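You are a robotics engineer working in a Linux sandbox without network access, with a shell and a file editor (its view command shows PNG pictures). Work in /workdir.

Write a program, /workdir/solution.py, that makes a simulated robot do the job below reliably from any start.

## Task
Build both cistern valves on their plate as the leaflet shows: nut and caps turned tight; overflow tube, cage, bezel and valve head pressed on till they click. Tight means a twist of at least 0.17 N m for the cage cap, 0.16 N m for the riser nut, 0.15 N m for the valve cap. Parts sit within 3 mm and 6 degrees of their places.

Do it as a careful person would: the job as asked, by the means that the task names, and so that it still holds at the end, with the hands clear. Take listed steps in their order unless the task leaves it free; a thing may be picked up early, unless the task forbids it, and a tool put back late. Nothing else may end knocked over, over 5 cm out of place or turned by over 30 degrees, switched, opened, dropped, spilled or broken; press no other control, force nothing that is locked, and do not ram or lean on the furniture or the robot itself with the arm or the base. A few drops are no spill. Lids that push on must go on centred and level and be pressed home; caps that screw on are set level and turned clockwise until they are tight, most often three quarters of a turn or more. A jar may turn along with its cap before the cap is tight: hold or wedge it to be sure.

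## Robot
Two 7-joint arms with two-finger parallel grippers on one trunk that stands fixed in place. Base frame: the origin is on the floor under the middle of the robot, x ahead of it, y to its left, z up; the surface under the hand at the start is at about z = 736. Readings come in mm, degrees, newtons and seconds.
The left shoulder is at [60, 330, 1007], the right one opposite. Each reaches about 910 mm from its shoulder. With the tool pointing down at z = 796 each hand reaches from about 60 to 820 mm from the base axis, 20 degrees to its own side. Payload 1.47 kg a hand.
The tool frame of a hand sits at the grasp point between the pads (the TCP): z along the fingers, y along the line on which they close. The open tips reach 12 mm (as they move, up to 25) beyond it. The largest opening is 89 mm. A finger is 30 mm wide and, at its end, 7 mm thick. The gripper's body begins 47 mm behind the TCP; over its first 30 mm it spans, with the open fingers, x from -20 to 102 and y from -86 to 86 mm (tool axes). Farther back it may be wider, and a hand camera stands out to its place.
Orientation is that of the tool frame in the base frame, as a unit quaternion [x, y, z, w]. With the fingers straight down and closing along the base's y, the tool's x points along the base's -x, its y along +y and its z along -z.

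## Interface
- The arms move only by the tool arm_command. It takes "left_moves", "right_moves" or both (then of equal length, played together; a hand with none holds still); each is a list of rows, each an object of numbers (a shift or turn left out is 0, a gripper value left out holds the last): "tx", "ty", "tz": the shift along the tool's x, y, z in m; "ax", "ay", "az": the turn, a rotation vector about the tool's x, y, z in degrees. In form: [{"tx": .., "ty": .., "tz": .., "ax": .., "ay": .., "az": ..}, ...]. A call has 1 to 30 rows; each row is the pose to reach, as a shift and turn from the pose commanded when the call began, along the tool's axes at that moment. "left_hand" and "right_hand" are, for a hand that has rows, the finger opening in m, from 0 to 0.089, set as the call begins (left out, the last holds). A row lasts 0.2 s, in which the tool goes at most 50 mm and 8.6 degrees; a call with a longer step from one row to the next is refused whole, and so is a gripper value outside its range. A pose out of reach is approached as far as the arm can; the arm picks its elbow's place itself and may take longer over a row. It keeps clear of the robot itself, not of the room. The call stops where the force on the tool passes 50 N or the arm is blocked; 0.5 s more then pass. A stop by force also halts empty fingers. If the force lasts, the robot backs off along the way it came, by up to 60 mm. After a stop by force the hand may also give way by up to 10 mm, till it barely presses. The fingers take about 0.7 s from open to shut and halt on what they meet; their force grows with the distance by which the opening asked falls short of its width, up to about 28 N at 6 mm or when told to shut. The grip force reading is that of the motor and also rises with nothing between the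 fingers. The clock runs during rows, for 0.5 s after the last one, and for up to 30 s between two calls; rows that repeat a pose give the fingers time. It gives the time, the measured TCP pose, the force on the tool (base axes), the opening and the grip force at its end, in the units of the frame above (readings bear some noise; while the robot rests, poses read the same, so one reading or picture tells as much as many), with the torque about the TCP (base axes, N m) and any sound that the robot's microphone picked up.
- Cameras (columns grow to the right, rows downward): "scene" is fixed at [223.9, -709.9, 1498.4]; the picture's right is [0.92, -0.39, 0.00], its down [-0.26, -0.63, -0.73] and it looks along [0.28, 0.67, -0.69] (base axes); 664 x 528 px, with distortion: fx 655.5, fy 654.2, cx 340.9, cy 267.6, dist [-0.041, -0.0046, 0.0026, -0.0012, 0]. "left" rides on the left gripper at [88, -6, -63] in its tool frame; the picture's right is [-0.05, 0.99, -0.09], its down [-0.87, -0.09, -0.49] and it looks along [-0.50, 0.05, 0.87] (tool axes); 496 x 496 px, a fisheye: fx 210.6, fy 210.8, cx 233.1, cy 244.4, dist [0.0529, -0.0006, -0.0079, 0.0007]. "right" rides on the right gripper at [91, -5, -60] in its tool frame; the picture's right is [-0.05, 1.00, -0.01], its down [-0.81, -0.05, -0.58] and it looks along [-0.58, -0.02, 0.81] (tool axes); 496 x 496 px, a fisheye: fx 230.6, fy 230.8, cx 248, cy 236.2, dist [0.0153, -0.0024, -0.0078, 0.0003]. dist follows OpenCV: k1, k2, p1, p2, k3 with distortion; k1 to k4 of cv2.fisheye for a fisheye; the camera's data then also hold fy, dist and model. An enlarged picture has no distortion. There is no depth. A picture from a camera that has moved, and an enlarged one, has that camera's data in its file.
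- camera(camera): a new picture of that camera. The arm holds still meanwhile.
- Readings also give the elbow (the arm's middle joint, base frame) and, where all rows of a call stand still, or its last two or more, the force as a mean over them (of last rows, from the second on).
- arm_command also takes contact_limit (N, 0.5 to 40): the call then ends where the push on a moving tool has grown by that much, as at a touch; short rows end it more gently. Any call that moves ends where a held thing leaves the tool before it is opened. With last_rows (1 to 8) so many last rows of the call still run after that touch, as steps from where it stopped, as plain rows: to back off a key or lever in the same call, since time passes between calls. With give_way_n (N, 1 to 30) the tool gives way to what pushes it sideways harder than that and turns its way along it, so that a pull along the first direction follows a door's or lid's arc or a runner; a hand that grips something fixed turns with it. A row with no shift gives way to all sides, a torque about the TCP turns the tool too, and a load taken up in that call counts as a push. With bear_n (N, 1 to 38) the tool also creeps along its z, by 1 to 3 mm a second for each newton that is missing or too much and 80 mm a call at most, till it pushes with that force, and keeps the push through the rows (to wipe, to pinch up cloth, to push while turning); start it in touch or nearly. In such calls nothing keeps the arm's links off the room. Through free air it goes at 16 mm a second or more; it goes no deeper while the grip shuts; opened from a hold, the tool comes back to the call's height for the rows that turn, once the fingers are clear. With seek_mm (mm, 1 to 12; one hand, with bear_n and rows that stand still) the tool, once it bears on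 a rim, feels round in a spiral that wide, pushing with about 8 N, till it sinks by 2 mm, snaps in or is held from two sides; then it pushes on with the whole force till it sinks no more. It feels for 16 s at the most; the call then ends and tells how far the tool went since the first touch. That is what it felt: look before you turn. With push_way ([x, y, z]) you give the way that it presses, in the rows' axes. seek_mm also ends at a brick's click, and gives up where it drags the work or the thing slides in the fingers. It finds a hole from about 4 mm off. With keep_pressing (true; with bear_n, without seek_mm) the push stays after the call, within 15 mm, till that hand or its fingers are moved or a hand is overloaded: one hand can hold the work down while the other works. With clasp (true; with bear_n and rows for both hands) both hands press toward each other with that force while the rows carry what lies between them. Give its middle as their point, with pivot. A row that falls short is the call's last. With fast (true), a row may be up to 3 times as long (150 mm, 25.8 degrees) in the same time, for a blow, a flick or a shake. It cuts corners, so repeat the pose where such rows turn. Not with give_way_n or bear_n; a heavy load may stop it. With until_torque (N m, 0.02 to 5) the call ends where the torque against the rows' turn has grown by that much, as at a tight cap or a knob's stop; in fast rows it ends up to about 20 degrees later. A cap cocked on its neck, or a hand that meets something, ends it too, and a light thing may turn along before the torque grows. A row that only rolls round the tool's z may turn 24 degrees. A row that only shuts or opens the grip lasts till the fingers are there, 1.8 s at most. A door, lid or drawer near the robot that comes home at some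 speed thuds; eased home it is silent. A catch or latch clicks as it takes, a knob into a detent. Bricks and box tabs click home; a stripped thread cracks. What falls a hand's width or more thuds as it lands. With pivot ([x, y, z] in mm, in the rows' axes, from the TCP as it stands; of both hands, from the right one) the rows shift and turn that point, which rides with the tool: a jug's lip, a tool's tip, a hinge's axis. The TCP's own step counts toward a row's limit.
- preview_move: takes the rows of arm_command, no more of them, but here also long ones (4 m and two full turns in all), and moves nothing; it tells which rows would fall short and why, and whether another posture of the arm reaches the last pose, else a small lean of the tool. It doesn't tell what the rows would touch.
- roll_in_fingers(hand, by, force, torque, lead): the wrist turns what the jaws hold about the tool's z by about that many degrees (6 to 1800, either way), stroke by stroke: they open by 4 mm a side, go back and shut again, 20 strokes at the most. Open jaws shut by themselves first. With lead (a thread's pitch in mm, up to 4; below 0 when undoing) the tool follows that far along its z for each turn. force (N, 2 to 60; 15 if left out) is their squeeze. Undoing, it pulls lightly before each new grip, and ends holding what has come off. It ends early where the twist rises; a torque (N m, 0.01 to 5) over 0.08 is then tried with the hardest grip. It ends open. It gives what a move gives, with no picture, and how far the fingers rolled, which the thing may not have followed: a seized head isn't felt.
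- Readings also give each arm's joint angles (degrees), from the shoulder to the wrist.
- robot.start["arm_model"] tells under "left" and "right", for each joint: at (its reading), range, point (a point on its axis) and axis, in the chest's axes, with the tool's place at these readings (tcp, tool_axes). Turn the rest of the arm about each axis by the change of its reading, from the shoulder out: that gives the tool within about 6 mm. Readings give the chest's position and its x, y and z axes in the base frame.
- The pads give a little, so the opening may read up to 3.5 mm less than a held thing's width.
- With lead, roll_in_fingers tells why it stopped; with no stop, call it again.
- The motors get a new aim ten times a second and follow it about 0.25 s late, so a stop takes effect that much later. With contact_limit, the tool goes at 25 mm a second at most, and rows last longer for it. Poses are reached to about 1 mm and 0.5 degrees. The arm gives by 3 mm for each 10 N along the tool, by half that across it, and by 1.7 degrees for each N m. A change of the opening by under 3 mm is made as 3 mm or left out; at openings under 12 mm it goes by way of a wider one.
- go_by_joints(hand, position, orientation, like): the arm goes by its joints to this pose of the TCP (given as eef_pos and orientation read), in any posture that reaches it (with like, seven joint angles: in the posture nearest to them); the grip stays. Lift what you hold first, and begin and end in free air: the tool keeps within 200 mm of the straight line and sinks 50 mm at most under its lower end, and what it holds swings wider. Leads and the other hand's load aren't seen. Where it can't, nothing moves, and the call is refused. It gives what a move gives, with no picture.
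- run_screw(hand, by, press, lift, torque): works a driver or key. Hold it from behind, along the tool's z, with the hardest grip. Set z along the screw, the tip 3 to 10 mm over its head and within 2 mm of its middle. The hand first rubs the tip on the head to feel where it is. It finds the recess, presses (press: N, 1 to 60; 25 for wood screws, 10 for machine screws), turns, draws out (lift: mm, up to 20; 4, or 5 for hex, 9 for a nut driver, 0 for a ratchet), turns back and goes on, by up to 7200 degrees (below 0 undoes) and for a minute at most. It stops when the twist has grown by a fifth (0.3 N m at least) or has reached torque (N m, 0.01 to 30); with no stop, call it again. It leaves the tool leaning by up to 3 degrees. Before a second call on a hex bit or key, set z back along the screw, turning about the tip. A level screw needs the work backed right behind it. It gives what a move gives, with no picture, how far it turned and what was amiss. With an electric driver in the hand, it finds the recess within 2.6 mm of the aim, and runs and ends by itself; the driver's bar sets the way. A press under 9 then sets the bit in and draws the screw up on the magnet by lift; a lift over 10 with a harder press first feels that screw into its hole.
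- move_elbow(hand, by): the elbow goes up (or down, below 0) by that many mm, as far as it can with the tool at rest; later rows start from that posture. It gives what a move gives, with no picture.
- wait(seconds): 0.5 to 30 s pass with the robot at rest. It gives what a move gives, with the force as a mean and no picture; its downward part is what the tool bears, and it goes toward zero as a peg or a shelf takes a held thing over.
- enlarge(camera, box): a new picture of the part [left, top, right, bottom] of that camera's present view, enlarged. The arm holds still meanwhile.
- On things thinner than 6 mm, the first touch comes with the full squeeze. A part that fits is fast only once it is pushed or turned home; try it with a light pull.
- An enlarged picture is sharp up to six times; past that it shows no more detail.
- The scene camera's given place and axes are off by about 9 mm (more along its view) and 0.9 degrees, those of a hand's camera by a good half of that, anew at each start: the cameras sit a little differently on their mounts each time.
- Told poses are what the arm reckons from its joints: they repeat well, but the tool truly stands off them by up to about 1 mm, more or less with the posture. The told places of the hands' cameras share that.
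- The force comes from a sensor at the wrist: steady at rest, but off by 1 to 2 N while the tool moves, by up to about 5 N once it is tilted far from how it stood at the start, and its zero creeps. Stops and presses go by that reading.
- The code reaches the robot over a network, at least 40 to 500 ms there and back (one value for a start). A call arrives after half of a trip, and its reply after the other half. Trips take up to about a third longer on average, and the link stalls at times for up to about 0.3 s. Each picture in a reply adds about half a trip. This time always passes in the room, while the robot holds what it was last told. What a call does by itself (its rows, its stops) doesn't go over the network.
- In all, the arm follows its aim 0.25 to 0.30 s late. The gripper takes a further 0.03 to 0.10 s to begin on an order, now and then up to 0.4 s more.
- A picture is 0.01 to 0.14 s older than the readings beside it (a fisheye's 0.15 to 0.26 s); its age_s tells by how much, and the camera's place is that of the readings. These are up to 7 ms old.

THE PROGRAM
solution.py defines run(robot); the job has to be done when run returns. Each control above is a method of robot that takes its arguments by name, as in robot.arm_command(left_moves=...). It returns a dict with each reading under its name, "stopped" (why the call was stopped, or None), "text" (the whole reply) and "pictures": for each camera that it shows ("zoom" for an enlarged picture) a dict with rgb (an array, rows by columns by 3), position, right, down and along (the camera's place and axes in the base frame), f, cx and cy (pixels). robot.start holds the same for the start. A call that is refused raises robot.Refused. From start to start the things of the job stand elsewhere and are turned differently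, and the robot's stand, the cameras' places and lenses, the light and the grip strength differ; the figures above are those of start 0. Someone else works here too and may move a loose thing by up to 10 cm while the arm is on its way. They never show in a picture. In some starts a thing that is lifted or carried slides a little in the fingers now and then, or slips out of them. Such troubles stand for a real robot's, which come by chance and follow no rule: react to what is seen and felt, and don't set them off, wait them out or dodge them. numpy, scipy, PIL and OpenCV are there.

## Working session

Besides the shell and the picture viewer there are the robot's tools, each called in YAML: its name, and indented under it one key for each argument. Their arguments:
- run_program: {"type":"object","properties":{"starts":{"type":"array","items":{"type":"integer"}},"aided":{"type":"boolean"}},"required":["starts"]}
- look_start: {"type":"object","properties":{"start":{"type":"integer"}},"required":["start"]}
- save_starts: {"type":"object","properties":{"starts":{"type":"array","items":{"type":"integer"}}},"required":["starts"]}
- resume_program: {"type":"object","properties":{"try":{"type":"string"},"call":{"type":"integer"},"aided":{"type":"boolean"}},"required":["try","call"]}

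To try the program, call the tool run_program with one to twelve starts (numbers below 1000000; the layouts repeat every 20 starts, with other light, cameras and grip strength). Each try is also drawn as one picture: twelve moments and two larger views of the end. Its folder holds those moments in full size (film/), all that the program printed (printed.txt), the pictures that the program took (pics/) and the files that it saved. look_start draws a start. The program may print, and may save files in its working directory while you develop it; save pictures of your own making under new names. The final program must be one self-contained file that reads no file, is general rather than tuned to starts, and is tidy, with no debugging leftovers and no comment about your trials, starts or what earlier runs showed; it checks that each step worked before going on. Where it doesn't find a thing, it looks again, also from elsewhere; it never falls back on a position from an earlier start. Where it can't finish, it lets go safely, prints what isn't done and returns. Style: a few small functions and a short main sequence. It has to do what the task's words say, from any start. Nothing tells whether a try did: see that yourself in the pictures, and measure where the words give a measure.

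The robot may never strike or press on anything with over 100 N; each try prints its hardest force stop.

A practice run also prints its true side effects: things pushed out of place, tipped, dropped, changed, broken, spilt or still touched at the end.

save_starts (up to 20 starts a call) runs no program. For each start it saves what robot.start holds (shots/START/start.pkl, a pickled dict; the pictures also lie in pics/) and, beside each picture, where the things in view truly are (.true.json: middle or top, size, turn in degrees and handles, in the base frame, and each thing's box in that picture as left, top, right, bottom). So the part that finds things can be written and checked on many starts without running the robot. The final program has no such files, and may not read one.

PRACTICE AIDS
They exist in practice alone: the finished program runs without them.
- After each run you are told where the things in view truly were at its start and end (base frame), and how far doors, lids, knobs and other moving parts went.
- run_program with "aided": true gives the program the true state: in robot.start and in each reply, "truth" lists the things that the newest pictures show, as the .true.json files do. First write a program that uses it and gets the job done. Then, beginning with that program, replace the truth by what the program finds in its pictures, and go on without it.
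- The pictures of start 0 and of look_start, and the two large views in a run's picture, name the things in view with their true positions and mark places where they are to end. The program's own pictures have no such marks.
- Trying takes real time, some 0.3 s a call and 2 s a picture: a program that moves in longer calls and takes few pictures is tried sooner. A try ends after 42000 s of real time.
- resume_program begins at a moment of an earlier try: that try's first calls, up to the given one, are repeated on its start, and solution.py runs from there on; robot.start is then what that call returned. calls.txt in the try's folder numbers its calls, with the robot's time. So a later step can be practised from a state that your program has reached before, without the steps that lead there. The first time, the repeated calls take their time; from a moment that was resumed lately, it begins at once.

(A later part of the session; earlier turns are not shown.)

```bash
cd /workdir && cat src/1_parts.py src/2_vision.py
```

```text
"""Builds the fill valve and the flush valve on their plate, in the leaflet's order.

Every part is a body of revolution. It is found, and later measured in the hand, by fitting its
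outline to the edges in the hand cameras' pictures. Units: mm, degrees, newtons, base frame.
"""
import itertools
from dataclasses import dataclass, replace

import cv2
import numpy as np
from scipy import ndimage
from scipy.optimize import least_squares
from scipy.spatial import ConvexHull, Delaunay, cKDTree
from scipy.spatial.transform import Rotation

UP = np.array([0, 0, 1.0])
FLAT = np.array([1, 1, 0.0])


class Trouble(Exception):
    """A step did not go as it should."""


# ---------------------------------------------------------------- geometry

def norm(v):
    return np.linalg.norm(v, axis=-1)


def unit(v):
    return v / np.maximum(norm(v), 1e-9)[..., None]


def turn(vector):
    return Rotation.from_rotvec(vector, degrees=True).as_matrix()


def turn_vector(matrix):
    return Rotation.from_matrix(matrix).as_rotvec(degrees=True)


def swing(a, b):
    """The shortest turn from direction a to direction b, as a vector."""
    axis = np.cross(a, b)
    return unit(axis) * np.degrees(np.arctan2(norm(axis), a @ b))


def heading(angle):
    return np.array([np.cos(np.radians(angle)), np.sin(np.radians(angle)), 0])


def bearing(v):
    return np.degrees(np.arctan2(v[1], v[0]))


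def wrap(angle, period=360):
    return (angle + period / 2) % period - period / 2


def frame(z, x):
    y = unit(np.cross(z, x))
    return np.array([np.cross(y, unit(z)), y, unit(z)]).T


def grid(xs, ys, zs):
    return np.stack(np.meshgrid(xs, ys, zs, indexing="ij"), -1).reshape(-1, 3)


# ---------------------------------------------------------------- the parts

class Shape:
    """A body of revolution, from closed sections of (radius, height[, chamfer]) corners."""

    def __init__(self, *sections):
        loops = []
        for section in sections:
            points = np.array([corner[:2] for corner in section], float)
            loop = []
            for a, b, c, corner in zip(np.roll(points, 1, 0), points, np.roll(points, -1, 0), section):
                loop += [b + corner[2] * unit(end - b) for end in (a, c)] if corner[2:] else [b]
            loops.append(np.array(loop))
        self.corner = np.vstack(loops)
        self.side = np.vstack([np.roll(loop, -1, 0) - loop for loop in loops])
        self.normal = unit(self.side)[:, ::-1] * [1, -1]
        self.last_normal = unit(np.vstack([loop - np.roll(loop, 1, 0) for loop in loops]))[:, ::-1] * [1, -1]
        self.radius, self.height = self.corner.max(0)
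        self.skin = np.array([r * heading(angle) + z * UP
                              for r, z in self.along_sides(np.ceil(norm(self.side) / 6))[1]
                              for angle in np.linspace(0, 360, int(r) + 2)[1:]])

    def along_sides(self, counts):
        counts = counts.astype(int)
        side = np.repeat(np.arange(len(counts)), counts)
        share = np.concatenate([(np.arange(n) + 0.5) / max(n, 1) for n in counts])
        return side, self.corner[side] + share[:, None] * self.side[side]

    def radius_between(self, low, high):
        ends = np.sort([self.corner[:, 1], self.corner[:, 1] + self.side[:, 1]], 0)
        return self.corner[(ends[1] > low) & (ends[0] < high), 0].max()

    def hides(self, points, eye):
        """Which lines of sight from the points to the eye pass through the shape."""
        ray, start = unit(eye - points)[:, None], points[:, None]
        (r0, z0), (dr, dz) = self.corner.T, self.side.T
        dz = np.where(abs(dz) < 0.01, 0.01, dz)
        r, dr = r0 + dr / dz * (start[..., 2] - z0), dr / dz * ray[..., 2]
        a = (ray * ray) @ FLAT - dr * dr + 1e-12
        b = (ray * start) @ FLAT - r * dr
        square = b * b - a * ((start * start) @ FLAT - r * r)
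        way = (np.sqrt(abs(square)) * np.array([1, -1])[:, None, None] - b) / a
        share = (start[..., 2] + way * ray[..., 2] - z0) / dz
        return ((square > 0) & (way > 0.3) & (share > 0) & (share < 1)).any((0, 2))

    def outline(self, distance, height, count):
        """Points and tangents of the edges seen from (distance, 0, height), and which are contours."""
        angle = np.arange(count) * 2 * np.pi / count
        cos, sin = np.cos(angle), np.sin(angle)
        r, z = self.corner.T[..., None]
        one, other = [n[:, :1] * (distance * cos - r) + n[:, 1:] * (height - z) > 0
                      for n in (self.normal, self.last_normal)]
        i, j = np.nonzero((one | other) & (r > 0))
        edges = [np.c_[r[i, 0] * cos[j], r[i, 0] * sin[j], z[i, 0], -sin[j], cos[j], 0 * j, (one ^ other)[i, j]]]
        i, at = self.along_sides(np.where(self.normal[:, 0] > 0.3, norm(self.side) * count / 120, 0))
        (r, z), (dr, dz) = at.T, unit(self.side[i]).T
        cos = (r + dr / dz * (height - z)) / max(distance, 1e-6)
        for sin in np.sqrt(abs(1 - cos * cos)) * [[1], [-1]]:
            edges.append(np.c_[r * cos, r * sin, z, dr * cos, dr * sin, dz, r > 0][abs(cos) < 1])
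        edges = np.vstack(edges)
        edges = edges[~self.hides(edges[:, :3], np.array([distance, 0, height]))]
        return edges[:, :3], edges[:, 3:6], edges[:, 6] > 0


def ring(inner, outer, height, chamfer=0.8):
    return Shape([(inner, 0, chamfer), (outer, 0, chamfer), (outer, height), (inner, height)])


SHAPES = {
    "seat": Shape([(30, 5), (30, 0), (35.7, 0), (35.7, 7), (32.55, 7), (32.55, 15.15, 1.3), (29.05, 15.15, 1.8),
                   (29.05, 5.15), (19.3, 5.15)]),
    "outlet": Shape([(0, 5), (19.3, 5.15), (0, 5.15)]),
    "inlet": Shape([(0, 0), (15.2, 0), (15.2, 17.1), (8.7, 17.1), (8.7, 55.6), (6.5, 55.6), (6.5, 17), (0, 17)]),
    "cone washer": Shape([(9.25, 0, 0.6), (14.4, 0), (14.4, 5.5), (13.15, 7.55), (9.25, 7.55)]),
    "outlet seal": Shape([(11.1, 0), (27.75, 0, 1.2), (27.75, 3.7), (14.25, 3.7), (14.25, 17.1), (11.1, 17.1, 0.85)]),
    "grit filter": Shape([(0, 0), (5.55, 0, 0.9), (5.55, 11.4), (8.05, 11.4, 0.5), (8.05, 20.8), (0, 20.8)]),
    "overflow tube": Shape([(7, 0), (10.55, 0, 0.7), (10.55, 11.8), (13.5, 11.8), (13.5, 23), (18.3, 23, 0.4),
                            (18.3, 26.5), (13.5, 26.5), (13.5, 103.9, 1), (11.5, 103.9), (11.5, 14), (7, 14)]),
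    "riser pipe": Shape([(9.15, 0, 0.85), (14.8, 0), (14.8, 3.15), (12.3, 3.15), (12.3, 90, 0.75), (9.15, 90)]),
    "half flush float": ring(14, 21.15, 25),
    "riser nut": Shape([(15.75, 0, 0.8), (19.55, 0), (19.55, 22.7, 0.9), (12.8, 22.7), (12.8, 19.6), (15.75, 19.6)]),
    "float spacer": ring(14, 17.3, 17.1),
    "float stop": ring(13.05, 16.5, 13.3),
    "full flush float": ring(14, 21.15, 17.1),
    "fill float": ring(13, 25.95, 40, 1.45),
    "valve cage": Shape([(33.1, 0, 0.8), (35.9, 0), (35.9, 11.5), (33.1, 11.5)],
                        [(22.6, 37.5), (25, 37.5), (25, 99), (20.75, 106.5), (20.75, 117.4, 0.5), (18.1, 117.4),
                         (18.1, 104), (22.6, 98)]),
    "valve head": Shape([(12.7, 0, 0.85), (15.85, 0), (15.85, 12.6), (18.2, 14.6), (18.2, 28.8, 0.7),
                         (14.9, 28.8, 0.8), (14.9, 17.2), (0, 17.2), (0, 13.2), (12.7, 13.2)]),
    "cage cap": Shape([(21.5, 0, 0.9), (24.95, 0), (24.95, 14.5), (13.4, 14.5), (13.4, 23.9, 0.55), (7.75, 23.9),
                       (7.75, 11.1), (21.5, 11.1)]),
    "diaphragm": Shape([(0, 0), (14.45, 0, 1.2), (14.45, 4), (6.15, 4), (6.15, 15.2), (0, 15.2)]),
    "button bezel": Shape([(14.7, 0), (17.35, 0), (17.35, 9.3), (23.05, 11.5), (23.05, 26.4), (23.75, 26.4),
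                           (23.75, 28.7), (20.5, 28.7), (20.5, 12.5), (0, 12.5), (0, 9.5), (14.7, 9.5)]),
    "valve cap": Shape([(18.75, 0, 0.8), (21.95, 0), (21.95, 17.1), (0, 17.1), (0, 14.5), (18.75, 14.5)]),
    "ring button": ring(11.15, 19.2, 22.8),
    "centre button": Shape([(0, 0), (10.55, 0, 0.8), (10.55, 26.3, 1.3), (0, 26.3)]),
}
TINTS = {  # log red/green and log blue/green against the plate; the other parts are white, grey or black
    "outlet seal": (0.9, -0.15), "grit filter": (-0.27, -0.33), "half flush float": (-0.17, 0.33),
    "float spacer": (0.3, -1.15), "float stop": (0.6, -0.6), "full flush float": (-0.34, -0.5),
    "fill float": (-0.43, -0.07), "diaphragm": (0.9, -0.2), "valve cap": (-0.44, 0.48), "ring button": (0.17, -0.16),
}
RUBBER = ("cone washer", "outlet seal", "diaphragm")
CAGE_REST = (45.5, 5)  # where the lying cage bears at its wide end (radius, height)


@dataclass(frozen=True)
class Step:
    """One part's turn in the leaflet."""
    name: str
    post: str  # what it is centred on
    level: float  # its lower face above the plate, once home
    hold: float  # how far below its top the fingertips reach
    proud: float = 0  # how far above home it stops until it is pressed or turned
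    torque: float = 0  # N m, if it screws on


LEAFLET = [
    Step("cone washer", "inlet", 17.1, 6),
    Step("outlet seal", "outlet", 5.15, 10),
    Step("grit filter", "inlet", 44.2, 7.5),
    Step("overflow tube", "outlet seal", 10.5, 30, proud=8),
    Step("riser pipe", "inlet", 24.7, 30),
    Step("half flush float", "overflow tube", 37, 9),
    Step("riser nut", "riser pipe", 8.2, 7, proud=9, torque=0.16),
    Step("float spacer", "overflow tube", 62, 13),
    Step("float stop", "riser pipe", 31, 6),
    Step("full flush float", "overflow tube", 79.1, 13),
    Step("fill float", "riser pipe", 44.3, 25),
    Step("valve cage", "seat", 7, 45, proud=6),
    Step("valve head", "riser pipe", 101.5, 16, proud=8),
    Step("cage cap", "valve cage", 113.3, 21, proud=9, torque=0.17),
    Step("diaphragm", "valve head", 118.7, 5.5),
    Step("button bezel", "cage cap", 127.8, 16, proud=6),
    Step("valve cap", "valve head", 119.4, 14, proud=9, torque=0.15),
    Step("ring button", "button bezel", 140.3, 6),
    Step("centre button", "ring button", 140.3, 6),
]


@dataclass(frozen=True)
class Body:
    """A part at a place: the middle of its lower face, the way to its top, and the kit's size."""
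    name: str
    foot: np.ndarray
    axis: np.ndarray
    scale: float

    @property
    def shape(self):
        return SHAPES[self.name]

    @property
    def height(self):
        return self.shape.height * self.scale

    @property
    def radius(self):
        return self.shape.radius * self.scale

    @property
    def middle(self):
        return self.foot + self.axis * self.height / 2

    @property
    def top(self):
        return self.foot + self.axis * self.height

    @property
    def upright(self):
        return self.axis[2] > 0.9

    @property
    def axes(self):
        return frame(self.axis, np.array([0.7, 0.3, 0.65]))

    @property
    def skin(self):
        return self.foot + self.scale * self.shape.skin @ self.axes.T

    def moved(self, shift, rotation=np.eye(3)):
        return replace(self, foot=rotation @ self.foot + shift, axis=rotation @ self.axis)

    def hides(self, points, eye):
        own = self.axes / self.scale
        return self.shape.hides((points - self.foot) @ own, (eye - self.foot) @ own)

    def outline(self, eye, count):
        axes = frame(self.axis, eye - self.foot + 1e-6)
        distance, _, height = (eye - self.foot) @ axes / self.scale
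        points, tangents, contour = self.shape.outline(distance, height, count)
        return self.foot + self.scale * points @ axes.T, tangents @ axes.T, contour


def lying(name, scale, angle):
    """The part at rest on its side, with its middle over the origin and its top toward the angle."""
    shape = SHAPES[name]
    corners = np.vstack([shape.corner, CAGE_REST]) if name == "valve cage" else shape.corner
    faces = ConvexHull(corners).equations
    faces = faces[faces[:, 0] > 0.5]
    rises = -faces[:, 1] * shape.height / 2 - faces[:, 2]
    across, along, _ = faces[rises.argmin()]
    axis = across * heading(angle) - along * UP
    return Body(name, scale * (rises.min() * UP - axis * shape.height / 2), axis, scale)


# ---------------------------------------------------------------- seeing

PIXEL = 0.6  # mm a pixel at which outlines are searched for


@dataclass(eq=False)
class View:
    """A pinhole picture, with the camera's place and the hand that reaches into it."""
    image: np.ndarray
    eye: np.ndarray
    axes: np.ndarray
    focal: float
    centre: np.ndarray
    hand: "Hand"
    white: np.ndarray
    directions: np.ndarray = None

    def project(self, points):
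        local = (points - self.eye) @ self.axes
        return local[..., :2] / local[..., 2:] * self.focal + self.centre

    def sample(self, image, points, outside=np.nan):
        return cv2.remap(image, self.project(points).astype("f"), None, cv2.INTER_LINEAR, borderValue=(outside,) * 3)

    def edge_map(self, near):
        """For each pixel, how clear an edge is and which way it runs (as a doubled angle)."""
        if self.directions is None:
            size = max(1, PIXEL * self.focal / ((near - self.eye) @ self.axes[:, 2]))
            image = cv2.GaussianBlur(self.image, (0, 0), 0.6 * size)
            slope = (cv2.Sobel(image, -1, 1, 0) + 1j * cv2.Sobel(image, -1, 0, 1)) * np.float32(size / 8)
            square = np.nan_to_num((slope ** 2).sum(2) * (image.mean(2) + 25) ** -2)
            square /= abs(square) + 0.03 ** 2
            self.directions = cv2.GaussianBlur(np.dstack([square.real, square.imag]), (0, 0), size)
        return self.directions

    def shows(self, points, others=()):
        shown = (self.sample(self.image, points[None])[0, :, 0] >= 0) & ((points - self.eye) @ self.axes[:, 2] > 0)
        for thing in (self.hand, *others):
            shown[shown] = ~thing.hides(points[shown], self.eye)
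        return shown

    def outline(self, body, others=(), count=48):
        """The body's edge points that this view can show, their tangents and weights."""
        points, tangents, contour = body.outline(self.eye, count)
        shown = self.shows(points, others)
        return points[shown], tangents[shown], np.where(contour[shown], 1, 0.25)

    def edges(self, points, tangents, span):
        """The way across the outline at each point, how far off the nearest edge is, and how clear."""
        across = unit(np.cross(points - self.eye, tangents))
        step = max(span / 8, 0.6 * np.median((points - self.eye) @ self.axes[:, 2]) / self.focal)
        offsets = np.arange(-9, 10) * step
        line = points[:, None] + offsets[:, None] * across[:, None]
        values = sum(self.sample(self.image, line + k * tangents[:, None]) for k in (-0.6, 0, 0.6)) / 3
        change = np.nan_to_num(norm(values[:, 2:] - values[:, :-2]) / (values.mean((1, 2))[:, None] + 25))
        a, b, c = change[:, :-2], change[:, 1:-1], change[:, 2:]
        peaks = b * (b >= np.maximum(a, c))
        best = np.arange(len(points)), (peaks * np.exp(-(offsets[2:-2] / span) ** 2)).argmax(1)
        fine = np.clip(0.5 * (c - a) / (2 * b - a - c + 1e-9), -1, 1)
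        return across, offsets[2:-2][best[1]] + step * fine[best], np.minimum(peaks[best] / 0.08, 1) ** 2

    def tint(self, points):
        red, green, blue = np.log(np.median(np.nan_to_num(self.sample(self.image, points[None])[0]), 0) + 8)
        return np.array([red - green, blue - green])


def mosaic(views, level):
    """Joins pictures taken from one place into one that looks straight down."""
    eye = views[0].eye
    xs, ys = np.arange(360, -190, -PIXEL), np.arange(330, -330, -PIXEL)
    points = (grid(xs, ys, [level - eye[2]]) + eye).reshape(len(xs), len(ys), 3)
    inset = np.minimum(np.arange(496), np.arange(496)[::-1])
    feather = np.clip(np.minimum.outer(inset, inset) - 1, 0, 25).astype("f")
    image = total = 0
    for view in views:
        weight = view.sample(feather, points, 0)[..., None]
        image, total = image + weight * view.sample(view.image, points, 0), total + weight
    return View(image / np.where(total > 0, total, np.nan), eye, frame(-UP, heading(-90)), (eye[2] - level) / PIXEL,
                np.array([ys[0], xs[0]]) / PIXEL, views[0].hand, views[0].white)


def search(body, views, shifts, others=()):
    """Of the body's shifted places, the one where most edges run along its outline: (score, body)."""
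    scores, total = np.zeros(len(shifts)), 10
    for view in views:
        points, tangents, weights = view.outline(body, others, 24)
        if len(points):
            way = (unit(view.project(points + tangents) - view.project(points)) @ [1, 1j]) ** 2
            found = view.sample(view.edge_map(body.middle), points + shifts[:, None], 0)
            scores -= (found[..., 0] * way.real + found[..., 1] * way.imag) @ weights
            total += weights.sum()
    return scores.max() / total, body.moved(shifts[scores.argmax()])


def fit(body, views, shift, tilt=0, others=()):
    """Draws the outline onto the edges; shift and tilt say how far off the first guess may be.

    Gives the share of the outline that then lies on edges, and the body.
    """
    trust = 1 / (np.array([*shift, tilt, tilt, tilt]) + 1e-6) ** 2
    change, match = np.zeros(6), 0
    for span in (2, 1.4, 1, 0.7, 0.5, 0.5):
        matrix, vector, match, total = np.diag(trust), -change * trust, 0, 10
        for view in views:
            points, tangents, weights = view.outline(body, others)
            if len(points):
                across, offsets, clear = view.edges(points, tangents, span)
                slopes = np.c_[across, np.radians(np.cross(points - body.middle, across))]
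                match, total = match + weights @ (clear * np.exp(-(offsets / 0.5) ** 2)), total + weights.sum()
                weights = 4 * weights * clear / (1 + (3 * offsets / span) ** 2) ** 2
                matrix += slopes.T * weights @ slopes
                vector += slopes.T @ (weights * offsets)
        step = np.linalg.solve(matrix, vector)
        change, match = change + step, match / total
        axis = turn(step[3:6]) @ body.axis
        body = replace(body, foot=body.middle + step[:3] - axis * body.height / 2, axis=axis)
    return match, body


def locate(body, views, shifts, shift, tilt, others=()):
    """Fits the body where it is expected and where a search finds it; gives the better of the two."""
    near = fit(body, views, shift, tilt, others)
    far = fit(search(body, views, shifts, others)[1], views, shift, tilt, others)
    return far if far[0] > near[0] + 0.04 else near


def around(reach, rise=0, step=1.0):
    """Shifts to all sides, and up and down."""
    ways = [step * np.arange(-(limit // step), limit // step + 1) for limit in (reach, reach, rise)]
    return grid(*ways)


def first(pair):
    return pair[0]
```

```bash
cd /workdir && cat src/3_arm.py src/4_survey.py
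```

```text
# ---------------------------------------------------------------- the arms

OPEN = 88.0
PALM = -46.0  # along the tool, from the TCP


def fingertip(width):
    """How far the tips reach beyond the TCP at this opening."""
    return np.sqrt(55 ** 2 - (width / 2 - 9) ** 2) - 30


@dataclass(frozen=True)
class Hand:
    """The gripper at a pose and an opening, as a set of boxes."""
    at: np.ndarray
    axes: np.ndarray
    width: float

    @property
    def boxes(self):
        half, tip = self.width / 2, fingertip(self.width)
        finger = np.array([[(-15, half, tip - 8), (15, half + 7, tip)],
                           [(-16, half, tip - 42), (16, half + 13, tip - 8)],
                           [(-18, half, -80), (18, 53 + 0.76 * half, tip - 42)]])
        rest = [[(-20, -50, -80), (29, 50, PALM)], [(-55, -45, -135), (75, 45, -80)],
                [(70, -32, -105), (116, 24, -56)], [(-55, -55, -300), (55, 55, -135)]]
        return np.vstack([finger, np.sort(finger * [1, -1, 1], 1), rest])

    @property
    def lowest(self):
        return self.at[2] + (self.boxes * self.axes[2]).min(1).sum(1).min()

    def moved(self, shift, rotation=np.eye(3)):
        return Hand(rotation @ self.at + shift, rotation @ self.axes, self.width)

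    def back(self, way):
        return self.moved(-way * self.axes[:, 2])

    def opened(self, by):
        return replace(self, width=min(OPEN, self.width + by))

    def gap(self, points, limit=40):
        """The least distance to the points; below zero if one is inside."""
        local = (points - self.at) @ self.axes
        local = local[(abs(local - [30, 0, -137]) < np.array([86, 87, 163]) + limit).all(1), None]
        low, high = self.boxes.transpose(1, 0, 2)
        out = np.maximum(low - local, local - high)
        return (norm(np.maximum(out, 0)) + np.minimum(out.max(2), 0)).min(initial=limit)

    def hides(self, points, eye):
        start, way = (eye - self.at) @ self.axes, (points - eye) @ self.axes + 1e-9
        cuts = (self.boxes[:6] + [[-1], [1]] - start) / way[:, None, None]
        return (np.maximum(cuts.min(2).max(2), 0) < np.minimum(cuts.max(2).min(2), 1)).any(1)


def pointing_down(angle, lean=0):
    """Tool axes with the camera toward the angle and the fingers leaning toward the camera's side."""
    return frame(-UP, heading(angle)) @ turn([0, lean, 0])


class Arm:
    """One arm with its camera, and what it holds."""

    def __init__(self, robot, name):
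        self.robot, self.name, self.side = robot, name, 1 if name == "left" else -1
        self.shoulder = np.array([60, 330 * self.side, robot.start["chest position"][2]])
        self.held = None  # a Body, in the tool's frame
        self.read(robot.start)
        self.lens = robot.start["pictures"][name]
        self.eye = (self.lens["position"] - self.hand.at) @ self.hand.axes
        self.sight = self.hand.axes.T @ camera_axes(self.lens)
        self.mount = np.zeros(6)  # how the camera truly sits: shift and turn in its own axes
        self.white = np.zeros(2)  # the tint that it gives the plate

    def read(self, reply):
        self.reply = reply
        self.hand = Hand(np.array(reply[self.name + "_eef_pos"]),
                         Rotation.from_quat(reply[self.name + "_orientation"]).as_matrix(),
                         reply[self.name + "_grip_width"])
        return reply

    @property
    def load(self):
        return self.held and self.held.moved(self.hand.at, self.hand.axes)

    def slack(self, hand):
        """How much farther the wrist could be from the shoulder."""
        wrist = (hand.back(247).at - self.shoulder) @ hand.axes
        return 645 - np.hypot(wrist[2], norm(wrist[:2]) - 76)

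    def within_reach(self, hand):
        for _ in range(4):
            hand = hand.moved(unit((hand.at - self.shoulder) * FLAT) * min(0, self.slack(hand)))
        return hand

    def bend(self, hand):
        """The angle between the forearm and the tool, with the elbow up."""
        wrist = hand.back(247).at - self.shoulder
        wrist -= 76 * frame(hand.axes[:, 2], wrist)[:, 0]
        drop = np.degrees(np.arccos(min(1, (norm(wrist) ** 2 + 351 ** 2 - 298 ** 2) / (702 * norm(wrist))))) + 13
        return norm(swing(turn(drop * unit(np.cross(UP, wrist))) @ unit(wrist), hand.axes[:, 2]))

    def attitude(self, hand):
        """The tool's lean from straight down (x, y) and its roll against the way from the shoulder."""
        lean = swing(-UP, hand.axes[:, 2])
        roll = bearing(turn(-lean) @ hand.axes[:, 0]) - bearing(hand.at - self.shoulder)
        middle = 25 * self.side * np.sign(self.reply[self.name + "_joint angles"][6])
        return lean + UP * (middle + wrap(roll - middle))

    def between(self, start, end, shares):
        """Poses on the straight way between two, rolling the way that the wrist can."""
        a, b = [self.attitude(hand) + UP * bearing(hand.at - self.shoulder) for hand in (start, end)]
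        return [Hand(start.at + s * (end.at - start.at), turn((a + s * (b - a)) * FLAT)
                     @ pointing_down(a[2] + s * (b[2] - a[2])), end.width) for s in shares]

    def path(self, *hands):
        """The rows' poses from here through the given ones."""
        poses = []
        for start, end in zip((self.hand, *hands), hands):
            tenth = self.between(start, end, [0.1])[0]
            count = int(max(norm(end.at - start.at) / 45, 10 * norm(turn_vector(start.axes.T @ tenth.axes)) / 7.5)) + 1
            poses += self.between(start, end, np.arange(1, count + 1) / count)
        return [self.within_reach(pose) for pose in poses]

    def rows(self, poses):
        at, axes = self.hand.at, self.hand.axes
        steps = [np.r_[(pose.at - at) @ axes / 1000, turn_vector(axes.T @ pose.axes)].tolist() for pose in poses]
        return {self.name + "_moves": [dict(zip(("tx", "ty", "tz", "ax", "ay", "az"), step)) for step in steps]}

    def follow(self, poses, width=None, **options):
        """Runs through the poses; tells whether something stopped the arm."""
        if width is not None:
            options[self.name + "_hand"] = float(np.clip(width, 0, OPEN)) / 1000
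        for i in range(0, len(poses), 22):
            if self.read(self.robot.arm_command(**self.rows(poses[i:i + 22]), **options))["stopped"]:
                return True
        return False

    def go(self, *hands, width=None):
        poses = self.path(*hands)
        if self.follow(poses + poses[-1:], width) or norm(self.hand.at - poses[-1].at) > 8:
            raise Trouble(f"the {self.name} arm did not get where it should")

    def line(self, goal, step):
        """Poses on the straight way to the goal, so many mm apart."""
        count = int(norm(goal.at - self.hand.at) / step) + 1
        return self.between(self.hand, goal, np.arange(1, count + 1) / count)

    def feel(self, goal, force, step):
        """Goes slowly to the goal; tells whether it touched something on the way."""
        return self.follow(self.line(goal, step), contact_limit=force)

    def grip(self, width):
        self.follow([self.hand], width)

    def enlarge(self, way, spread):
        """A picture in that direction from the camera, reaching so many degrees to each side."""
        way, lens = way @ self.hand.axes @ self.sight, self.lens
        angle = np.arctan2(norm(way[:2]), way[2])
        pixel = unit(way[:2]) * lens["f"] * angle * (1 + lens["dist"][0] * angle ** 2) + [lens["cx"], lens["cy"]]
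        half = lens["f"] * np.radians(spread)
        box = np.clip(np.r_[pixel - half, pixel + half], [0, 0, 20, 20], [476, 476, 496, 496])
        picture = self.robot.enlarge(camera=self.name, box=box.astype(int).tolist())["pictures"]["zoom"]
        axes = camera_axes(picture)
        return View(cv2.GaussianBlur(picture["rgb"].astype("f"), (0, 0), 0.8),
                    picture["position"] + axes @ self.mount[:3], axes @ turn(self.mount[3:]), picture["f"],
                    np.array([picture["cx"], picture["cy"]]) - 0.5, self.hand, self.white)

    def look(self, body, margin=10):
        """An enlarged picture of the place where the body should be."""
        camera = self.hand.at + self.hand.axes @ self.eye
        rays = unit(body.skin - camera)
        way = unit(rays.min(0) + rays.max(0))
        return self.enlarge(way, np.degrees(np.arccos((rays @ way).min()) + margin / norm(body.middle - camera)))

    def overview(self, level):
        """A wide picture of the table under the camera."""
        ways = [turn([side, 0, 0]) @ turn([0, -ahead, 0]) @ -UP for side in (-29, 0, 29) for ahead in (-6, 25)]
        return mosaic([self.enlarge(way, 17.5) for way in ways], level)


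def camera_axes(picture):
    return np.array([picture["right"], picture["down"], picture["along"]]).T


# ---------------------------------------------------------------- what lies where

CELL = 1.5
PLATE = grid(np.linspace(-117.3, 126.7, 50), np.linspace(-57.2, 57.2, 24), [0])  # from between its two posts
PLATE_HEIGHT = 10


def bare_table(views, ground):
    """Which of the ground points show as smooth table in some view."""
    bare = np.zeros(ground.shape[:2], bool)
    for view in views:
        edges = norm(view.sample(view.edge_map(ground[0, 0]), ground)) + 0 * view.sample(view.image, ground)[..., 0]
        labels = ndimage.label(ndimage.binary_erosion(edges < 0.15 + 3 * np.nanmedian(edges)))[0]
        bare |= ndimage.binary_dilation(labels == np.bincount(labels.ravel())[1:].argmax() + 1, iterations=2)
    return bare


def grown(mask, by):
    if by < 0:
        return ~grown(~mask, -by)
    return ndimage.distance_transform_edt(~mask) * CELL <= by


def rests(name, scale, fallen):
    """The ways in which a part can rest on the origin."""
    upright = Body(name, np.zeros(3), UP, scale)
    return [upright] + [lying(name, scale, angle) for angle in range(0, 360 * fallen, 4 if upright.height > 60 else 8)]


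def sightings(poses, views, cells, covered):
    """The likeliest places of a part among the cells: [(match, body, the view that shows it best)]."""
    found = []
    for pose in poses:
        places = cells
        for end in () if pose.upright else (pose.foot, pose.top):
            places = places[covered(places + 0.8 * end)]
        patches = (places[:, :2] // 70) @ [100, 1]
        for patch in np.unique(patches):
            shifts = places[patches == patch]
            body = pose.moved(shifts.mean(0))
            near = sorted(views, key=lambda view: norm(view.eye - body.foot))[:4]
            near = [view for view in near if view.shows(body.middle[None])[0]]
            found += [(*search(body, near[:2], shifts - shifts.mean(0)), near)] if near else []
    return [(*fit(body, near[:3], *leeway(body)), near[0]) for _, body, near in sorted(found, key=first)[-10:]]


def leeway(body):
    """How far the place and the tilt of a part on the table may be off its first guess."""
    return ((3, 3, 0.7), 0) if body.upright else ((3, 3, 3), 5)


class Bench:
    """What is known of the table and of the things on it."""

    def __init__(self):
        self.level, self.scale = 740.0, 1.0
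        self.fitted, self.loose = {}, {}
        self.clutter = self.spots = np.zeros((0, 3))

    @property
    def plate(self):
        seat, inlet = self.fitted["seat"].foot, self.fitted["inlet"].foot
        return (seat + inlet) / 2 + self.scale * PLATE @ frame(UP, seat - inlet).T

    def obstacles(self, *but):
        bodies = [body for name, body in {**self.fitted, **self.loose}.items() if name not in but]
        return np.vstack([self.clutter] + [body.skin for body in bodies])

    def home(self, step):
        """The part of this step where it belongs."""
        level = self.level + (PLATE_HEIGHT + step.level) * self.scale
        return Body(step.name, self.fitted[step.post].top * FLAT + level * UP, UP, self.scale)

    def stack(self, body):
        """The other fitted things on the same axis."""
        return [other for other in self.fitted.values()
                if other.name != body.name and norm((other.foot - body.foot) * FLAT) < 30]

    def take_stock(self, views, names):
        """Finds the named parts in the overviews, and what else there is to keep clear of."""
        xs, ys = np.arange(190, 1040, CELL), np.arange(-750, 750, CELL)
        ground = grid(xs, ys, [self.level]).reshape(len(xs), len(ys), 3)
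        bare = ~grown(grown(~bare_table(views, ground), -2), 2)
        plate = cKDTree(self.plate[:, :2]).query(ground[..., :2], distance_upper_bound=4)[0] < 4
        large = grown(grown(~bare & ~plate, -60), 64)
        covered = grown(grown(~bare & ~plate & ~large, 18), -16)
        cells, wide = ground[grown(covered, -4)], grown(covered, 3)

        def is_covered(points):
            return wide[tuple(np.clip(((points - ground[0, 0])[:, :2] / CELL).astype(int), 0, [len(xs) - 1, len(ys) - 1]).T)]

        guesses = []
        for name in names:
            tint = np.array(TINTS.get(name, (0.05, -0.05)))
            poses = rests(name, self.scale, SHAPES[name].height > 95)
            for match, body, view in sightings(poses, views, cells, is_covered):
                seen = view.tint(body.skin[~body.hides(body.skin, view.eye)]) - view.white
                guesses.append((match - 0.03 * (norm(seen - tint) / (0.08 + 0.25 * norm(tint))) ** 2, body))
        for score, body in sorted(guesses, key=first, reverse=True):
            if score > 0.15 and body.name not in self.loose and not any(overlap(body, b) for b in self.loose.values()):
                self.loose[body.name] = body

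        known = cKDTree(np.vstack([self.plate] + [body.skin for body in self.loose.values()])[:, :2])
        odd = ground[::3, ::3][(~bare & ~large)[::3, ::3]]
        odd = odd[known.query(odd[:, :2])[0] > 14] + 13 * UP
        depth = np.cumsum(ndimage.maximum_filter1d(large, 30, 1) & (xs[:, None] > self.plate[:, 0].max()), 0) * CELL
        leaflet = (ground + 2.4 * depth[..., None] * UP)[::3, ::8][((depth > 0) & (depth < 120))[::3, ::8]]
        self.clutter = np.vstack([self.plate, odd, leaflet[abs(leaflet[:, 1] - self.plate[:, 1].mean()) < 450]])
        self.spots = ground[::16, ::16][grown(~large & ~plate, -45)[::16, ::16]]


def overlap(a, b):
    """Whether two parts would have to be in each other."""
    cores = [np.linspace(body.foot, body.top, 9)[2:-2] * FLAT for body in (a, b)]
    return norm(cores[0][:, None] - cores[1]).min() < 0.6 * (a.radius + b.radius)
```

```bash
cd /workdir && cat src/5_work.py src/6_hands.py dev/hooks.py dev/m_a.py
```

```text
# ---------------------------------------------------------------- getting about

LOOKOUTS = [(420, 140), (680, 140), (680, 440), (400, 440)]


def travel(arm, bench, goal, stay_high=False):
    """Goes up, across above everything on the table, and down to the goal."""
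    points = bench.obstacles()
    tallest = max([body.skin[:, 2].max() for body in bench.loose.values()], default=bench.level)
    tree = cKDTree(points)

    def is_free(hand):
        load = arm.held.moved(hand.at, hand.axes).skin if arm.held else hand.at[None]
        return min(hand.lowest - tallest, load[:, 2].min() - tallest, hand.gap(points), tree.query(load)[0].min()) > 14

    for height in max(arm.hand.at[2], goal.at[2]) + np.arange(0, 300, 12):
        corners = [hand.moved((height - hand.at[2]) * UP) for hand in (arm.hand, goal)]
        if all(is_free(hand) for hand in arm.between(*corners, np.linspace(0, 1, 25))):
            return arm.go(*corners, corners[1] if stay_high else goal, width=None if arm.held else goal.width)
    raise Trouble(f"no free way for the {arm.name} arm")


def park(arm, bench):
    rest = Hand(np.array([270, 500 * arm.side, bench.level + 260]), pointing_down(20 * arm.side), OPEN)
    if norm(arm.hand.at - rest.at) > 20:
        travel(arm, bench, rest)


def overview(arm, bench, x, y):
    axes = pointing_down(0, 22)
    travel(arm, bench, Hand(np.array([x, y, bench.level + 430]) - axes @ arm.eye, axes, OPEN))
    return arm.overview(bench.level)


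# ---------------------------------------------------------------- getting ready

def find_seat(arm, bench):
    """The flush valve's seat, roughly."""
    for x, y in LOOKOUTS:
        view = overview(arm, bench, x, y * arm.side)
        places = grid(np.arange(-100, 301, 100) + x, np.arange(-250, 251, 100) + y * arm.side, [bench.level + PLATE_HEIGHT])
        score, seat = max((search(Body("seat", place, UP, scale), [view], around(50, 0, 2))
                           for place in places for scale in (0.96, 1.02, 1.08)), key=first)
        if score > 0.52:
            return seat
    raise Trouble("the plate was not found")


def calibrate(arm, bench, outlet):
    """Views the seat's dark outlet from several poses, to learn how the camera sits and the kit's size."""
    arm.mount[:] = 0
    rows, sides = [], []
    roll = -1 if arm.attitude(arm.hand)[2] < 0 else 1
    for angle, *offset in ((80, 0, 0, 380), (80, 90, 60, 230), (80, -20, -70, 230), (0, 40, 0, 230),
                           (-80, -20, 70, 230), (-80, 90, -60, 230), (-80, 120, 0, 380)):
        axes = pointing_down(bearing(outlet.foot - arm.shoulder) + roll * angle)
        arm.go(Hand(outlet.foot + axes @ (np.array(offset) * [1, 1, -1] - arm.eye), axes, OPEN))
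        view = arm.look(outlet, 25)
        ray = frame(outlet.foot - view.eye, view.axes[:, 0])
        seen = search(outlet, [view], around(20, 0, 1.5))[1]
        match, seen = fit(search(seen, [view], around(3, 5) * [1, 1, 5] @ ray.T)[1], [view], (20, 20, 20))
        if match > 0.5:
            way, weigh = seen.foot - view.eye, (ray * [1, 1, 0.3]).T
            rows.append(weigh @ np.c_[view.axes, np.radians(np.cross(view.axes.T, way)).T, way, -np.eye(3, 2)])
            sides.append(weigh @ (outlet.foot - seen.foot))
    if len(rows) < 5:
        raise Trouble(f"the {arm.name} camera does not show the seat clearly")
    rows, sides = np.vstack(rows), np.concatenate(sides)
    found = least_squares(lambda x: rows @ x - sides, np.zeros(9), loss="cauchy", f_scale=0.7, x_scale="jac").x
    arm.mount[:] = found[:6]
    return replace(outlet, foot=outlet.foot + np.r_[found[7:], 0], scale=outlet.scale * (1 + found[6]))


def find_inlet(arm, outlet):
    guess = Body("inlet", outlet.foot + 126 * outlet.scale * heading(-90), UP, outlet.scale)
    view = arm.look(guess, 70)
    match, inlet = fit(search(guess, [view], around(70, 0, 2))[1], [view], (3, 3, 0))
    if match < 0.3:
        raise Trouble("the inlet was not found")
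    arm.white = view.tint(np.linspace(inlet.foot, outlet.foot, 30)[10:16])
    return inlet


def feel_plate(arm, seat, inlet):
    """Touches the plate between the two valves; gives how much higher it is than it looked."""
    place = 0.55 * inlet.foot + 0.45 * seat.foot + fingertip(0) * UP
    hand = Hand(place, pointing_down(bearing(seat.foot - inlet.foot)), 0)
    arm.go(hand.back(170), width=0)
    arm.go(hand.back(30))
    if not arm.feel(hand.back(-25), 3, 2):
        raise Trouble("the plate was not felt")
    rise = arm.hand.at[2] - place[2]
    arm.go(hand.back(170))
    return rise


def get_ready(arms, bench):
    """Finds the plate, calibrates both cameras on it and looks the whole table over."""
    left, right = arms
    park(right, bench)
    outlet = replace(find_seat(left, bench), name="outlet")
    views = []
    for arm in sorted(arms, key=lambda arm: norm(arm.shoulder - outlet.foot)):
        for other in arms:
            if other is not arm:
                park(other, bench)
        outlet = calibrate(arm, bench, outlet)
        inlet = find_inlet(arm, outlet)
        if not views:
            rise = feel_plate(arm, outlet, inlet)
            arm.mount[:3] -= rise * arm.sight[2]
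            outlet, inlet = outlet.moved(rise * UP), inlet.moved(rise * UP)
        bench.fitted = {"outlet": outlet, "seat": replace(outlet, name="seat"), "inlet": inlet}
        bench.level, bench.scale = outlet.foot[2] - PLATE_HEIGHT * outlet.scale, outlet.scale
        views += [overview(arm, bench, x, y * arm.side) for x, y in LOOKOUTS]
    bench.take_stock(views, [step.name for step in LEAFLET])


# ---------------------------------------------------------------- choosing poses

def effort(arm, hand, points):
    """How awkward a pose is, for the arm's limits and for nearby things; infinite if it won't do."""
    slack, roll = min(arm.slack(hand), arm.slack(hand.moved(40 * UP))), arm.attitude(hand)[2]
    if slack < 2 or abs(roll) > 145 or arm.bend(hand) < 20:
        return np.inf
    gap = min(hand.gap(points), hand.back(25).gap(points))
    return 120 / gap + 40 / slack + (roll / 90) ** 2 if gap > 0.5 else np.inf


def carried(hand, body, goal, angle=0):
    """Where the hand is once the body in it is at the goal, turned by the angle about the vertical."""
    rotation = turn(angle * UP) @ turn(swing(body.axis, goal.axis))
    return hand.moved(goal.middle - rotation @ body.middle, rotation)


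def best_carry(arm, hand, body, goal, points):
    """The least awkward way to have the body at the goal: (effort, hand)."""
    hands = [carried(hand, body, goal, angle) for angle in range(0, 360, 15)]
    return min(((effort(arm, hand.opened(10), points), hand) for hand in hands), key=first)


def grips(body, hold, floor):
    """Ways to take a part: (cost, the fingers' lean against its axis, the hand with its fingers on it)."""
    if body.upright:
        depth, bite, leans, sides = hold * body.scale, 0, (0, 10, 20, 30, 38, -15, -25), (0, -7, 7)
    else:
        depth, bite, leans, sides = 0.31 * body.height, 10, (-45, -37, -55, -75, -90, -105, -120, 75, 90, 105, 120, 135), (0,)
    width = 2 * body.scale * body.shape.radius_between((body.height - depth) / body.scale, np.inf)
    for angle, lean, side in itertools.product(range(0, 360, 10), leans, sides):
        axes = frame(body.axis, UP + [0.01, 0, 0]) @ pointing_down(angle, lean)
        if axes[2, 2] < -0.5:
            hand = Hand(body.top - depth * body.axis - axes @ [side, 0, fingertip(width) - bite], axes, width)
            short = max(0, floor - hand.lowest) / -axes[2, 2]
            if short < (depth - 3 if body.upright else bite):
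                yield short + abs(side) / 2, lean, hand.back(short)


def choose_grip(arms, bench, step):
    """The arm and the open hand's pose that get the part to its place with the fewest changes of grip."""
    body, home = bench.loose[step.name], bench.home(step)
    points = bench.obstacles(step.name)
    points = points[norm(points - body.middle) < 350]
    options = []
    for arm in arms:
        reaches = arm.slack(Hand(home.foot + (entry(bench, home) + body.height) * UP, pointing_down(0), 0)) > 12
        for cost, lean, hand in grips(body, step.hold, bench.level + 2):
            if body.upright:
                cost += 0 if reaches and lean == 0 else 80 + abs(lean)
            else:
                cost += 10 * hand.axes[2, 2] + 30 * abs(hand.axes[2, 1]) + (80 if abs(lean) > 55 else 0)
            options += [(cost + extra + effort(arm, hand.opened(room), points), arm, hand, room)
                        for room, extra in ((14, 0), (7, 10))]
    cost, *choice = min(options, key=first)
    if cost == np.inf:
        raise Trouble(f"no way to take the {step.name}")
    return choice


def entry(bench, home):
    """How far above its home a part is clear of everything on its valve."""
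    return max(other.top[2] for other in bench.stack(home)) - home.foot[2]


# ---------------------------------------------------------------- handling

def look_twice(arm, bench, body, hover):
    """Pictures of a body from straight above and from the hover pose, where the arm then is."""
    above = hover.moved((body.middle - hover.at - hover.axes @ arm.eye) * FLAT)
    travel(arm, bench, above, stay_high=True)
    views = [arm.look(body)]
    travel(arm, bench, hover)
    return views + [arm.look(body)]


def pick(arm, bench, body, hand, room):
    views = look_twice(arm, bench, body, hand.opened(room).back(25 + (body.top[2] - hand.lowest if body.upright else 35)))
    match, seen = locate(body, views, around(8), *leeway(body))
    if match < 0.3:
        raise Trouble(f"the {body.name} is not where it was")
    hand = carried(hand, body, seen)
    arm.go(hand.back(12))
    arm.feel(hand, 4, 3)
    arm.grip(hand.width - 2.5 if body.name in RUBBER else 0)
    if abs(arm.hand.width - hand.width + 1) > 3.5:
        raise Trouble(f"the fingers missed the {body.name}")
    held = seen.moved(-arm.hand.at @ arm.hand.axes, arm.hand.axes.T)
    arm.held = replace(held, foot=held.foot * [1, 0, 1], axis=unit(held.axis * [1, 0, 1]))
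    del bench.loose[body.name]
    arm.go(arm.hand.moved(30 * UP))
    check_load(arm)


def check_load(arm):
    """Measures how the part sits in the fingers."""
    match, seen = locate(arm.load, [arm.look(arm.load)], grid(np.arange(-6, 7), [-1, 0, 1], np.arange(-4, 10)) @ arm.hand.axes.T,
                         (0.7, 0.7, 0.3), 1)
    if match < 0.25:
        raise Trouble(f"the {seen.name} is no longer in the fingers")
    arm.held = seen.moved(-arm.hand.at @ arm.hand.axes, arm.hand.axes.T)


def release(arm, rise):
    body, arm.held = arm.load, None
    arm.grip(arm.hand.width + 11)
    arm.go(arm.hand.back(rise))
    return body


def set_down(arm, bench, helper):
    """Puts the held part on a free spot near the helping arm, upright if the grip allows it."""
    body, points = arm.load, bench.obstacles()
    room = cKDTree(points[:, :2]).query(bench.spots[:, :2])[0]
    far = sum(np.maximum(0, abs(norm((bench.spots - a.shoulder) * FLAT) - 520) - 90) for a in (arm, helper))
    spots = bench.spots[np.argsort(far - np.minimum(room, 110) + 0.05 * norm(bench.spots - body.middle))[:12]]
    options = []
    for spot in spots:
        goal = replace(body, foot=spot, axis=UP if arm.held.axis[2] < -0.5 else body.axis)
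        goal = goal.moved((spot - goal.middle) * FLAT + (0 if goal.upright else lying(body.name, body.scale, 0).foot[2]) * UP)
        options.append(best_carry(arm, arm.hand, body, goal, points))
    cost, hand = min(options, key=first)
    if cost == np.inf:
        raise Trouble(f"no room to set the {body.name} down")
    travel(arm, bench, hand.moved(8 * UP))
    if not arm.feel(hand.moved(-8 * UP), 3, 1):
        raise Trouble(f"the {body.name} did not meet the table")
    body = release(arm, 75)
    bench.loose[body.name] = replace(body, foot=body.foot * FLAT + bench.level * UP, axis=UP) if body.upright else body


def fetch(arms, bench, step):
    """Gets the part into the fingers of an arm that can fit it, upright and taken from above."""
    for _ in range(4):
        arm, hand, room = choose_grip(arms, bench, step)
        for other in arms:
            if other is not arm:
                park(other, bench)
        pick(arm, bench, bench.loose[step.name], hand, room)
        home = bench.home(step)
        if arm.held.axis[2] < -0.99 and approach(arm, bench, home)[0] < np.inf:
            return arm
        set_down(arm, bench, min(arms, key=lambda arm: norm(arm.shoulder - home.foot)))
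    raise Trouble(f"the {step.name} could not be brought to its valve")


def approach(arm, bench, home):
    """The hand's pose with the part at home, by a way that the arm can go: (effort, hand)."""
    cost, hand = best_carry(arm, arm.hand, arm.load, home, bench.obstacles(*[body.name for body in bench.stack(home)]))
    return cost if arm.slack(hand.moved((entry(bench, home) + 20) * UP)) > 0 else np.inf, hand


def put_on(arm, bench, step):
    """Centres the held part over its post and lowers it as far as it goes."""
    home, post = bench.home(step), bench.fitted[step.post]
    rise = entry(bench, home)
    views = look_twice(arm, bench, post, approach(arm, bench, home)[1].moved((rise + 20) * UP))
    check_load(arm)
    match, post = locate(post, views, around(4), (2, 2, 0.7), 0.4 * (post.height > 80), bench.stack(post) + [arm.load])
    home = home.moved((post.top - home.foot) * FLAT)
    hand = carried(arm.hand, arm.load, home)
    stack = np.vstack([body.skin for body in bench.stack(home)])
    low = next(z for z in np.arange(-2.5, 60, 0.5) if hand.moved(z * UP).gap(stack) > 0.5)
    arm.go(hand.moved((rise + 3) * UP))
    heights = [rise + 3]
    while heights[-1] > low:
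        heights.append(max(low, heights[-1] - (4 if low + step.proud + 9 < heights[-1] < rise - 4 else 1.2)))
    arm.follow([hand.moved(z * UP) for z in heights], contact_limit=5)
    return arm.load.foot[2] - home.foot[2], low

# ======================= dev hooks
import pickle, time, traceback, io, sys
np.set_printoptions(precision=2,suppress=True,linewidth=200)
class Spy:
    def __init__(s,robot,n=0): s.r=robot; s.start=robot.start; s.Refused=robot.Refused; s.n=n; s.clock=0
    def __getattr__(s,name):
        f=getattr(s.r,name)
        def call(**kw):
            r=f(**kw); s.n+=1; s.clock=r.get('clock',s.clock); s.last=r
            if name in('arm_command','roll_in_fingers','wait'):
                a=kw.get('hand') or ('left' if 'left_moves' in kw else 'right' if 'right_moves' in kw else s.a); s.a=a
                o={k:(round(v,4) if isinstance(v,float) else v) for k,v in kw.items() if not k.endswith('_moves') and k!='pivot'}
                if (o and (len(o)>1 or 'contact_limit' in o or len(kw.get(a+'_moves',[]))<3 or not list(o)[0].endswith('_hand'))) or r['stopped'] or 'sound' in r['text']:
                    extra={k:v for k,v in r.items() if not k.startswith(('left','right','chest')) and k not in('text','pictures','clock','stopped')}
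                    print(f'  #{s.n} {s.clock:.0f}s',name[:4],a[0],o,len(kw.get(a+'_moves',[])),r[a+'_eef_pos'],'F',r[a+'_force'],'M',r[a+'_moment'],'w',r[a+'_grip_width'],r[a+'_grip_force'],r['stopped'] or '',extra or '')
            return r
        return call
REC=[]; CLS={c.__name__:c for c in (Body,Hand,View,Bench,Step)}
class Pk(pickle.Pickler):
    def persistent_id(s,o): return o.__name__ if isinstance(o,type) and o.__name__ in CLS else None
class Unpk(pickle.Unpickler):
    def persistent_load(s,n): return CLS[n]
def dump(o,f):
    with open(f,'wb') as h: Pk(h).dump(o)
def undump(f): return Unpk(open(f,'rb')).load()
def bs(b): return f'{b.name} {b.foot} ax{np.degrees(b.axis[:2]) if b.upright else b.axis} s{b.scale:.3f}'
def wrapf(owner,name,after):
    g=owner if isinstance(owner,dict) else None
    f=g[name] if g else getattr(owner,name)
    def w(*a,**k):
        r=f(*a,**k); after(r,*a,**k); return r
    if g: g[name]=w
    else: setattr(owner,name,w)
def _enl(v,arm,*a):
    v.n=arm.robot.n; REC.append(('view',v.n,replace(v,image=cv2.imencode('.png',arm.robot.last['pictures']['zoom']['rgb'])[1]),arm.name))
def _ov(v,arm,level): v.n=-arm.robot.n; REC.append(('mosaic',v.n,level))
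def _fit(r,body,views,*a,**k):
    if all(v.n>0 for v in views):
        REC.append(('fit',[v.n for v in views],body,r,a,k)); print('  fit',[v.n for v in views],f'{r[0]:.2f}',bs(r[1]))
def _stock(r,bench,views,*a,**k):
    REC.append(('stock',[v.n for v in views],dict(bench.__dict__,loose=dict(bench.loose),fitted=dict(bench.fitted))))
    print('stock',len(bench.loose),'level %.1f scale %.3f'%(bench.level,bench.scale),'; '.join(f'{b.name} {b.middle.round()}' for b in bench.loose.values()))
def hook():
    G=globals()
    wrapf(Arm,'enlarge',_enl); wrapf(Arm,'overview',_ov); wrapf(G,'fit',_fit); wrapf(Bench,'take_stock',_stock)
    wrapf(G,'calibrate',lambda r,arm,*a:print('cal',arm.name,arm.mount,bs(r)))
    wrapf(G,'least_squares',lambda r,*a,**k:print('  resid',r.fun.reshape(-1,3).T))
    wrapf(G,'feel_plate',lambda r,*a:print('rise',r))
    wrapf(G,'choose_grip',lambda r,arms,*a:print(' grip',r[0].name,r[1].at,r[0].attitude(r[1]),'w %.1f'%r[1].width,r[2]))
    wrapf(G,'check_load',lambda r,arm,*a:print('  held',arm.held.foot,np.degrees(arm.held.axis[:2]),'q',arm.reply[arm.name+'_joint angles']))
def save(robot,arms,bench,tag):
    dump((robot.n,[{k:v for k,v in a.__dict__.items() if k not in('robot','reply')} for a in arms],bench),f'state{robot.n}.pkl')
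    print(f'== {tag} at call {robot.n}, {robot.clock:.0f}s',flush=True)
def begin(robot,state=None):
    hook(); robot=Spy(robot)
    if state is None:
        arms,bench=[Arm(robot,'left'),Arm(robot,'right')],Bench(); get_ready(arms,bench)
    else:
        robot.n,ds,bench=undump(state); arms=[]
        r=robot.start if 'left_eef_pos' in robot.start and 'right_eef_pos' in robot.start else None
        if r is None: robot.a='left'; r=robot.wait(seconds=.5)
        for d in ds:
            a=Arm.__new__(Arm); a.__dict__.update(d); a.robot=robot; a.read(r); arms.append(a)
    return robot,arms,bench
def run(robot):
    try:
        robot,arms,bench=begin(robot)
        for step in LEAFLET[:7]:
            save(robot,arms,bench,step.name)
            arm=fetch(arms,bench,step)
            print(' put_on',put_on(arm,bench,step))
            if step.proud and not step.torque:
                save(robot,arms,bench,'press')
                for f in (12,24,36):
                    arm.follow([arm.hand]*8,bear_n=f); print(arm.load.foot-bench.home(step).foot)
                print(arm.reply['text'])
            b=release(arm,30+step.hold)
            home=bench.home(step)
            m,b=locate(home,[arm.look(home)],around(2,8),(.5,.5,3),0,bench.stack(home)); print(' after',b.foot-home.foot,(b.foot[2]-bench.level)/bench.scale-10)
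            bench.fitted[step.name]=home
        save(robot,arms,bench,'end')
    finally: dump(REC,'rec.pkl')
```

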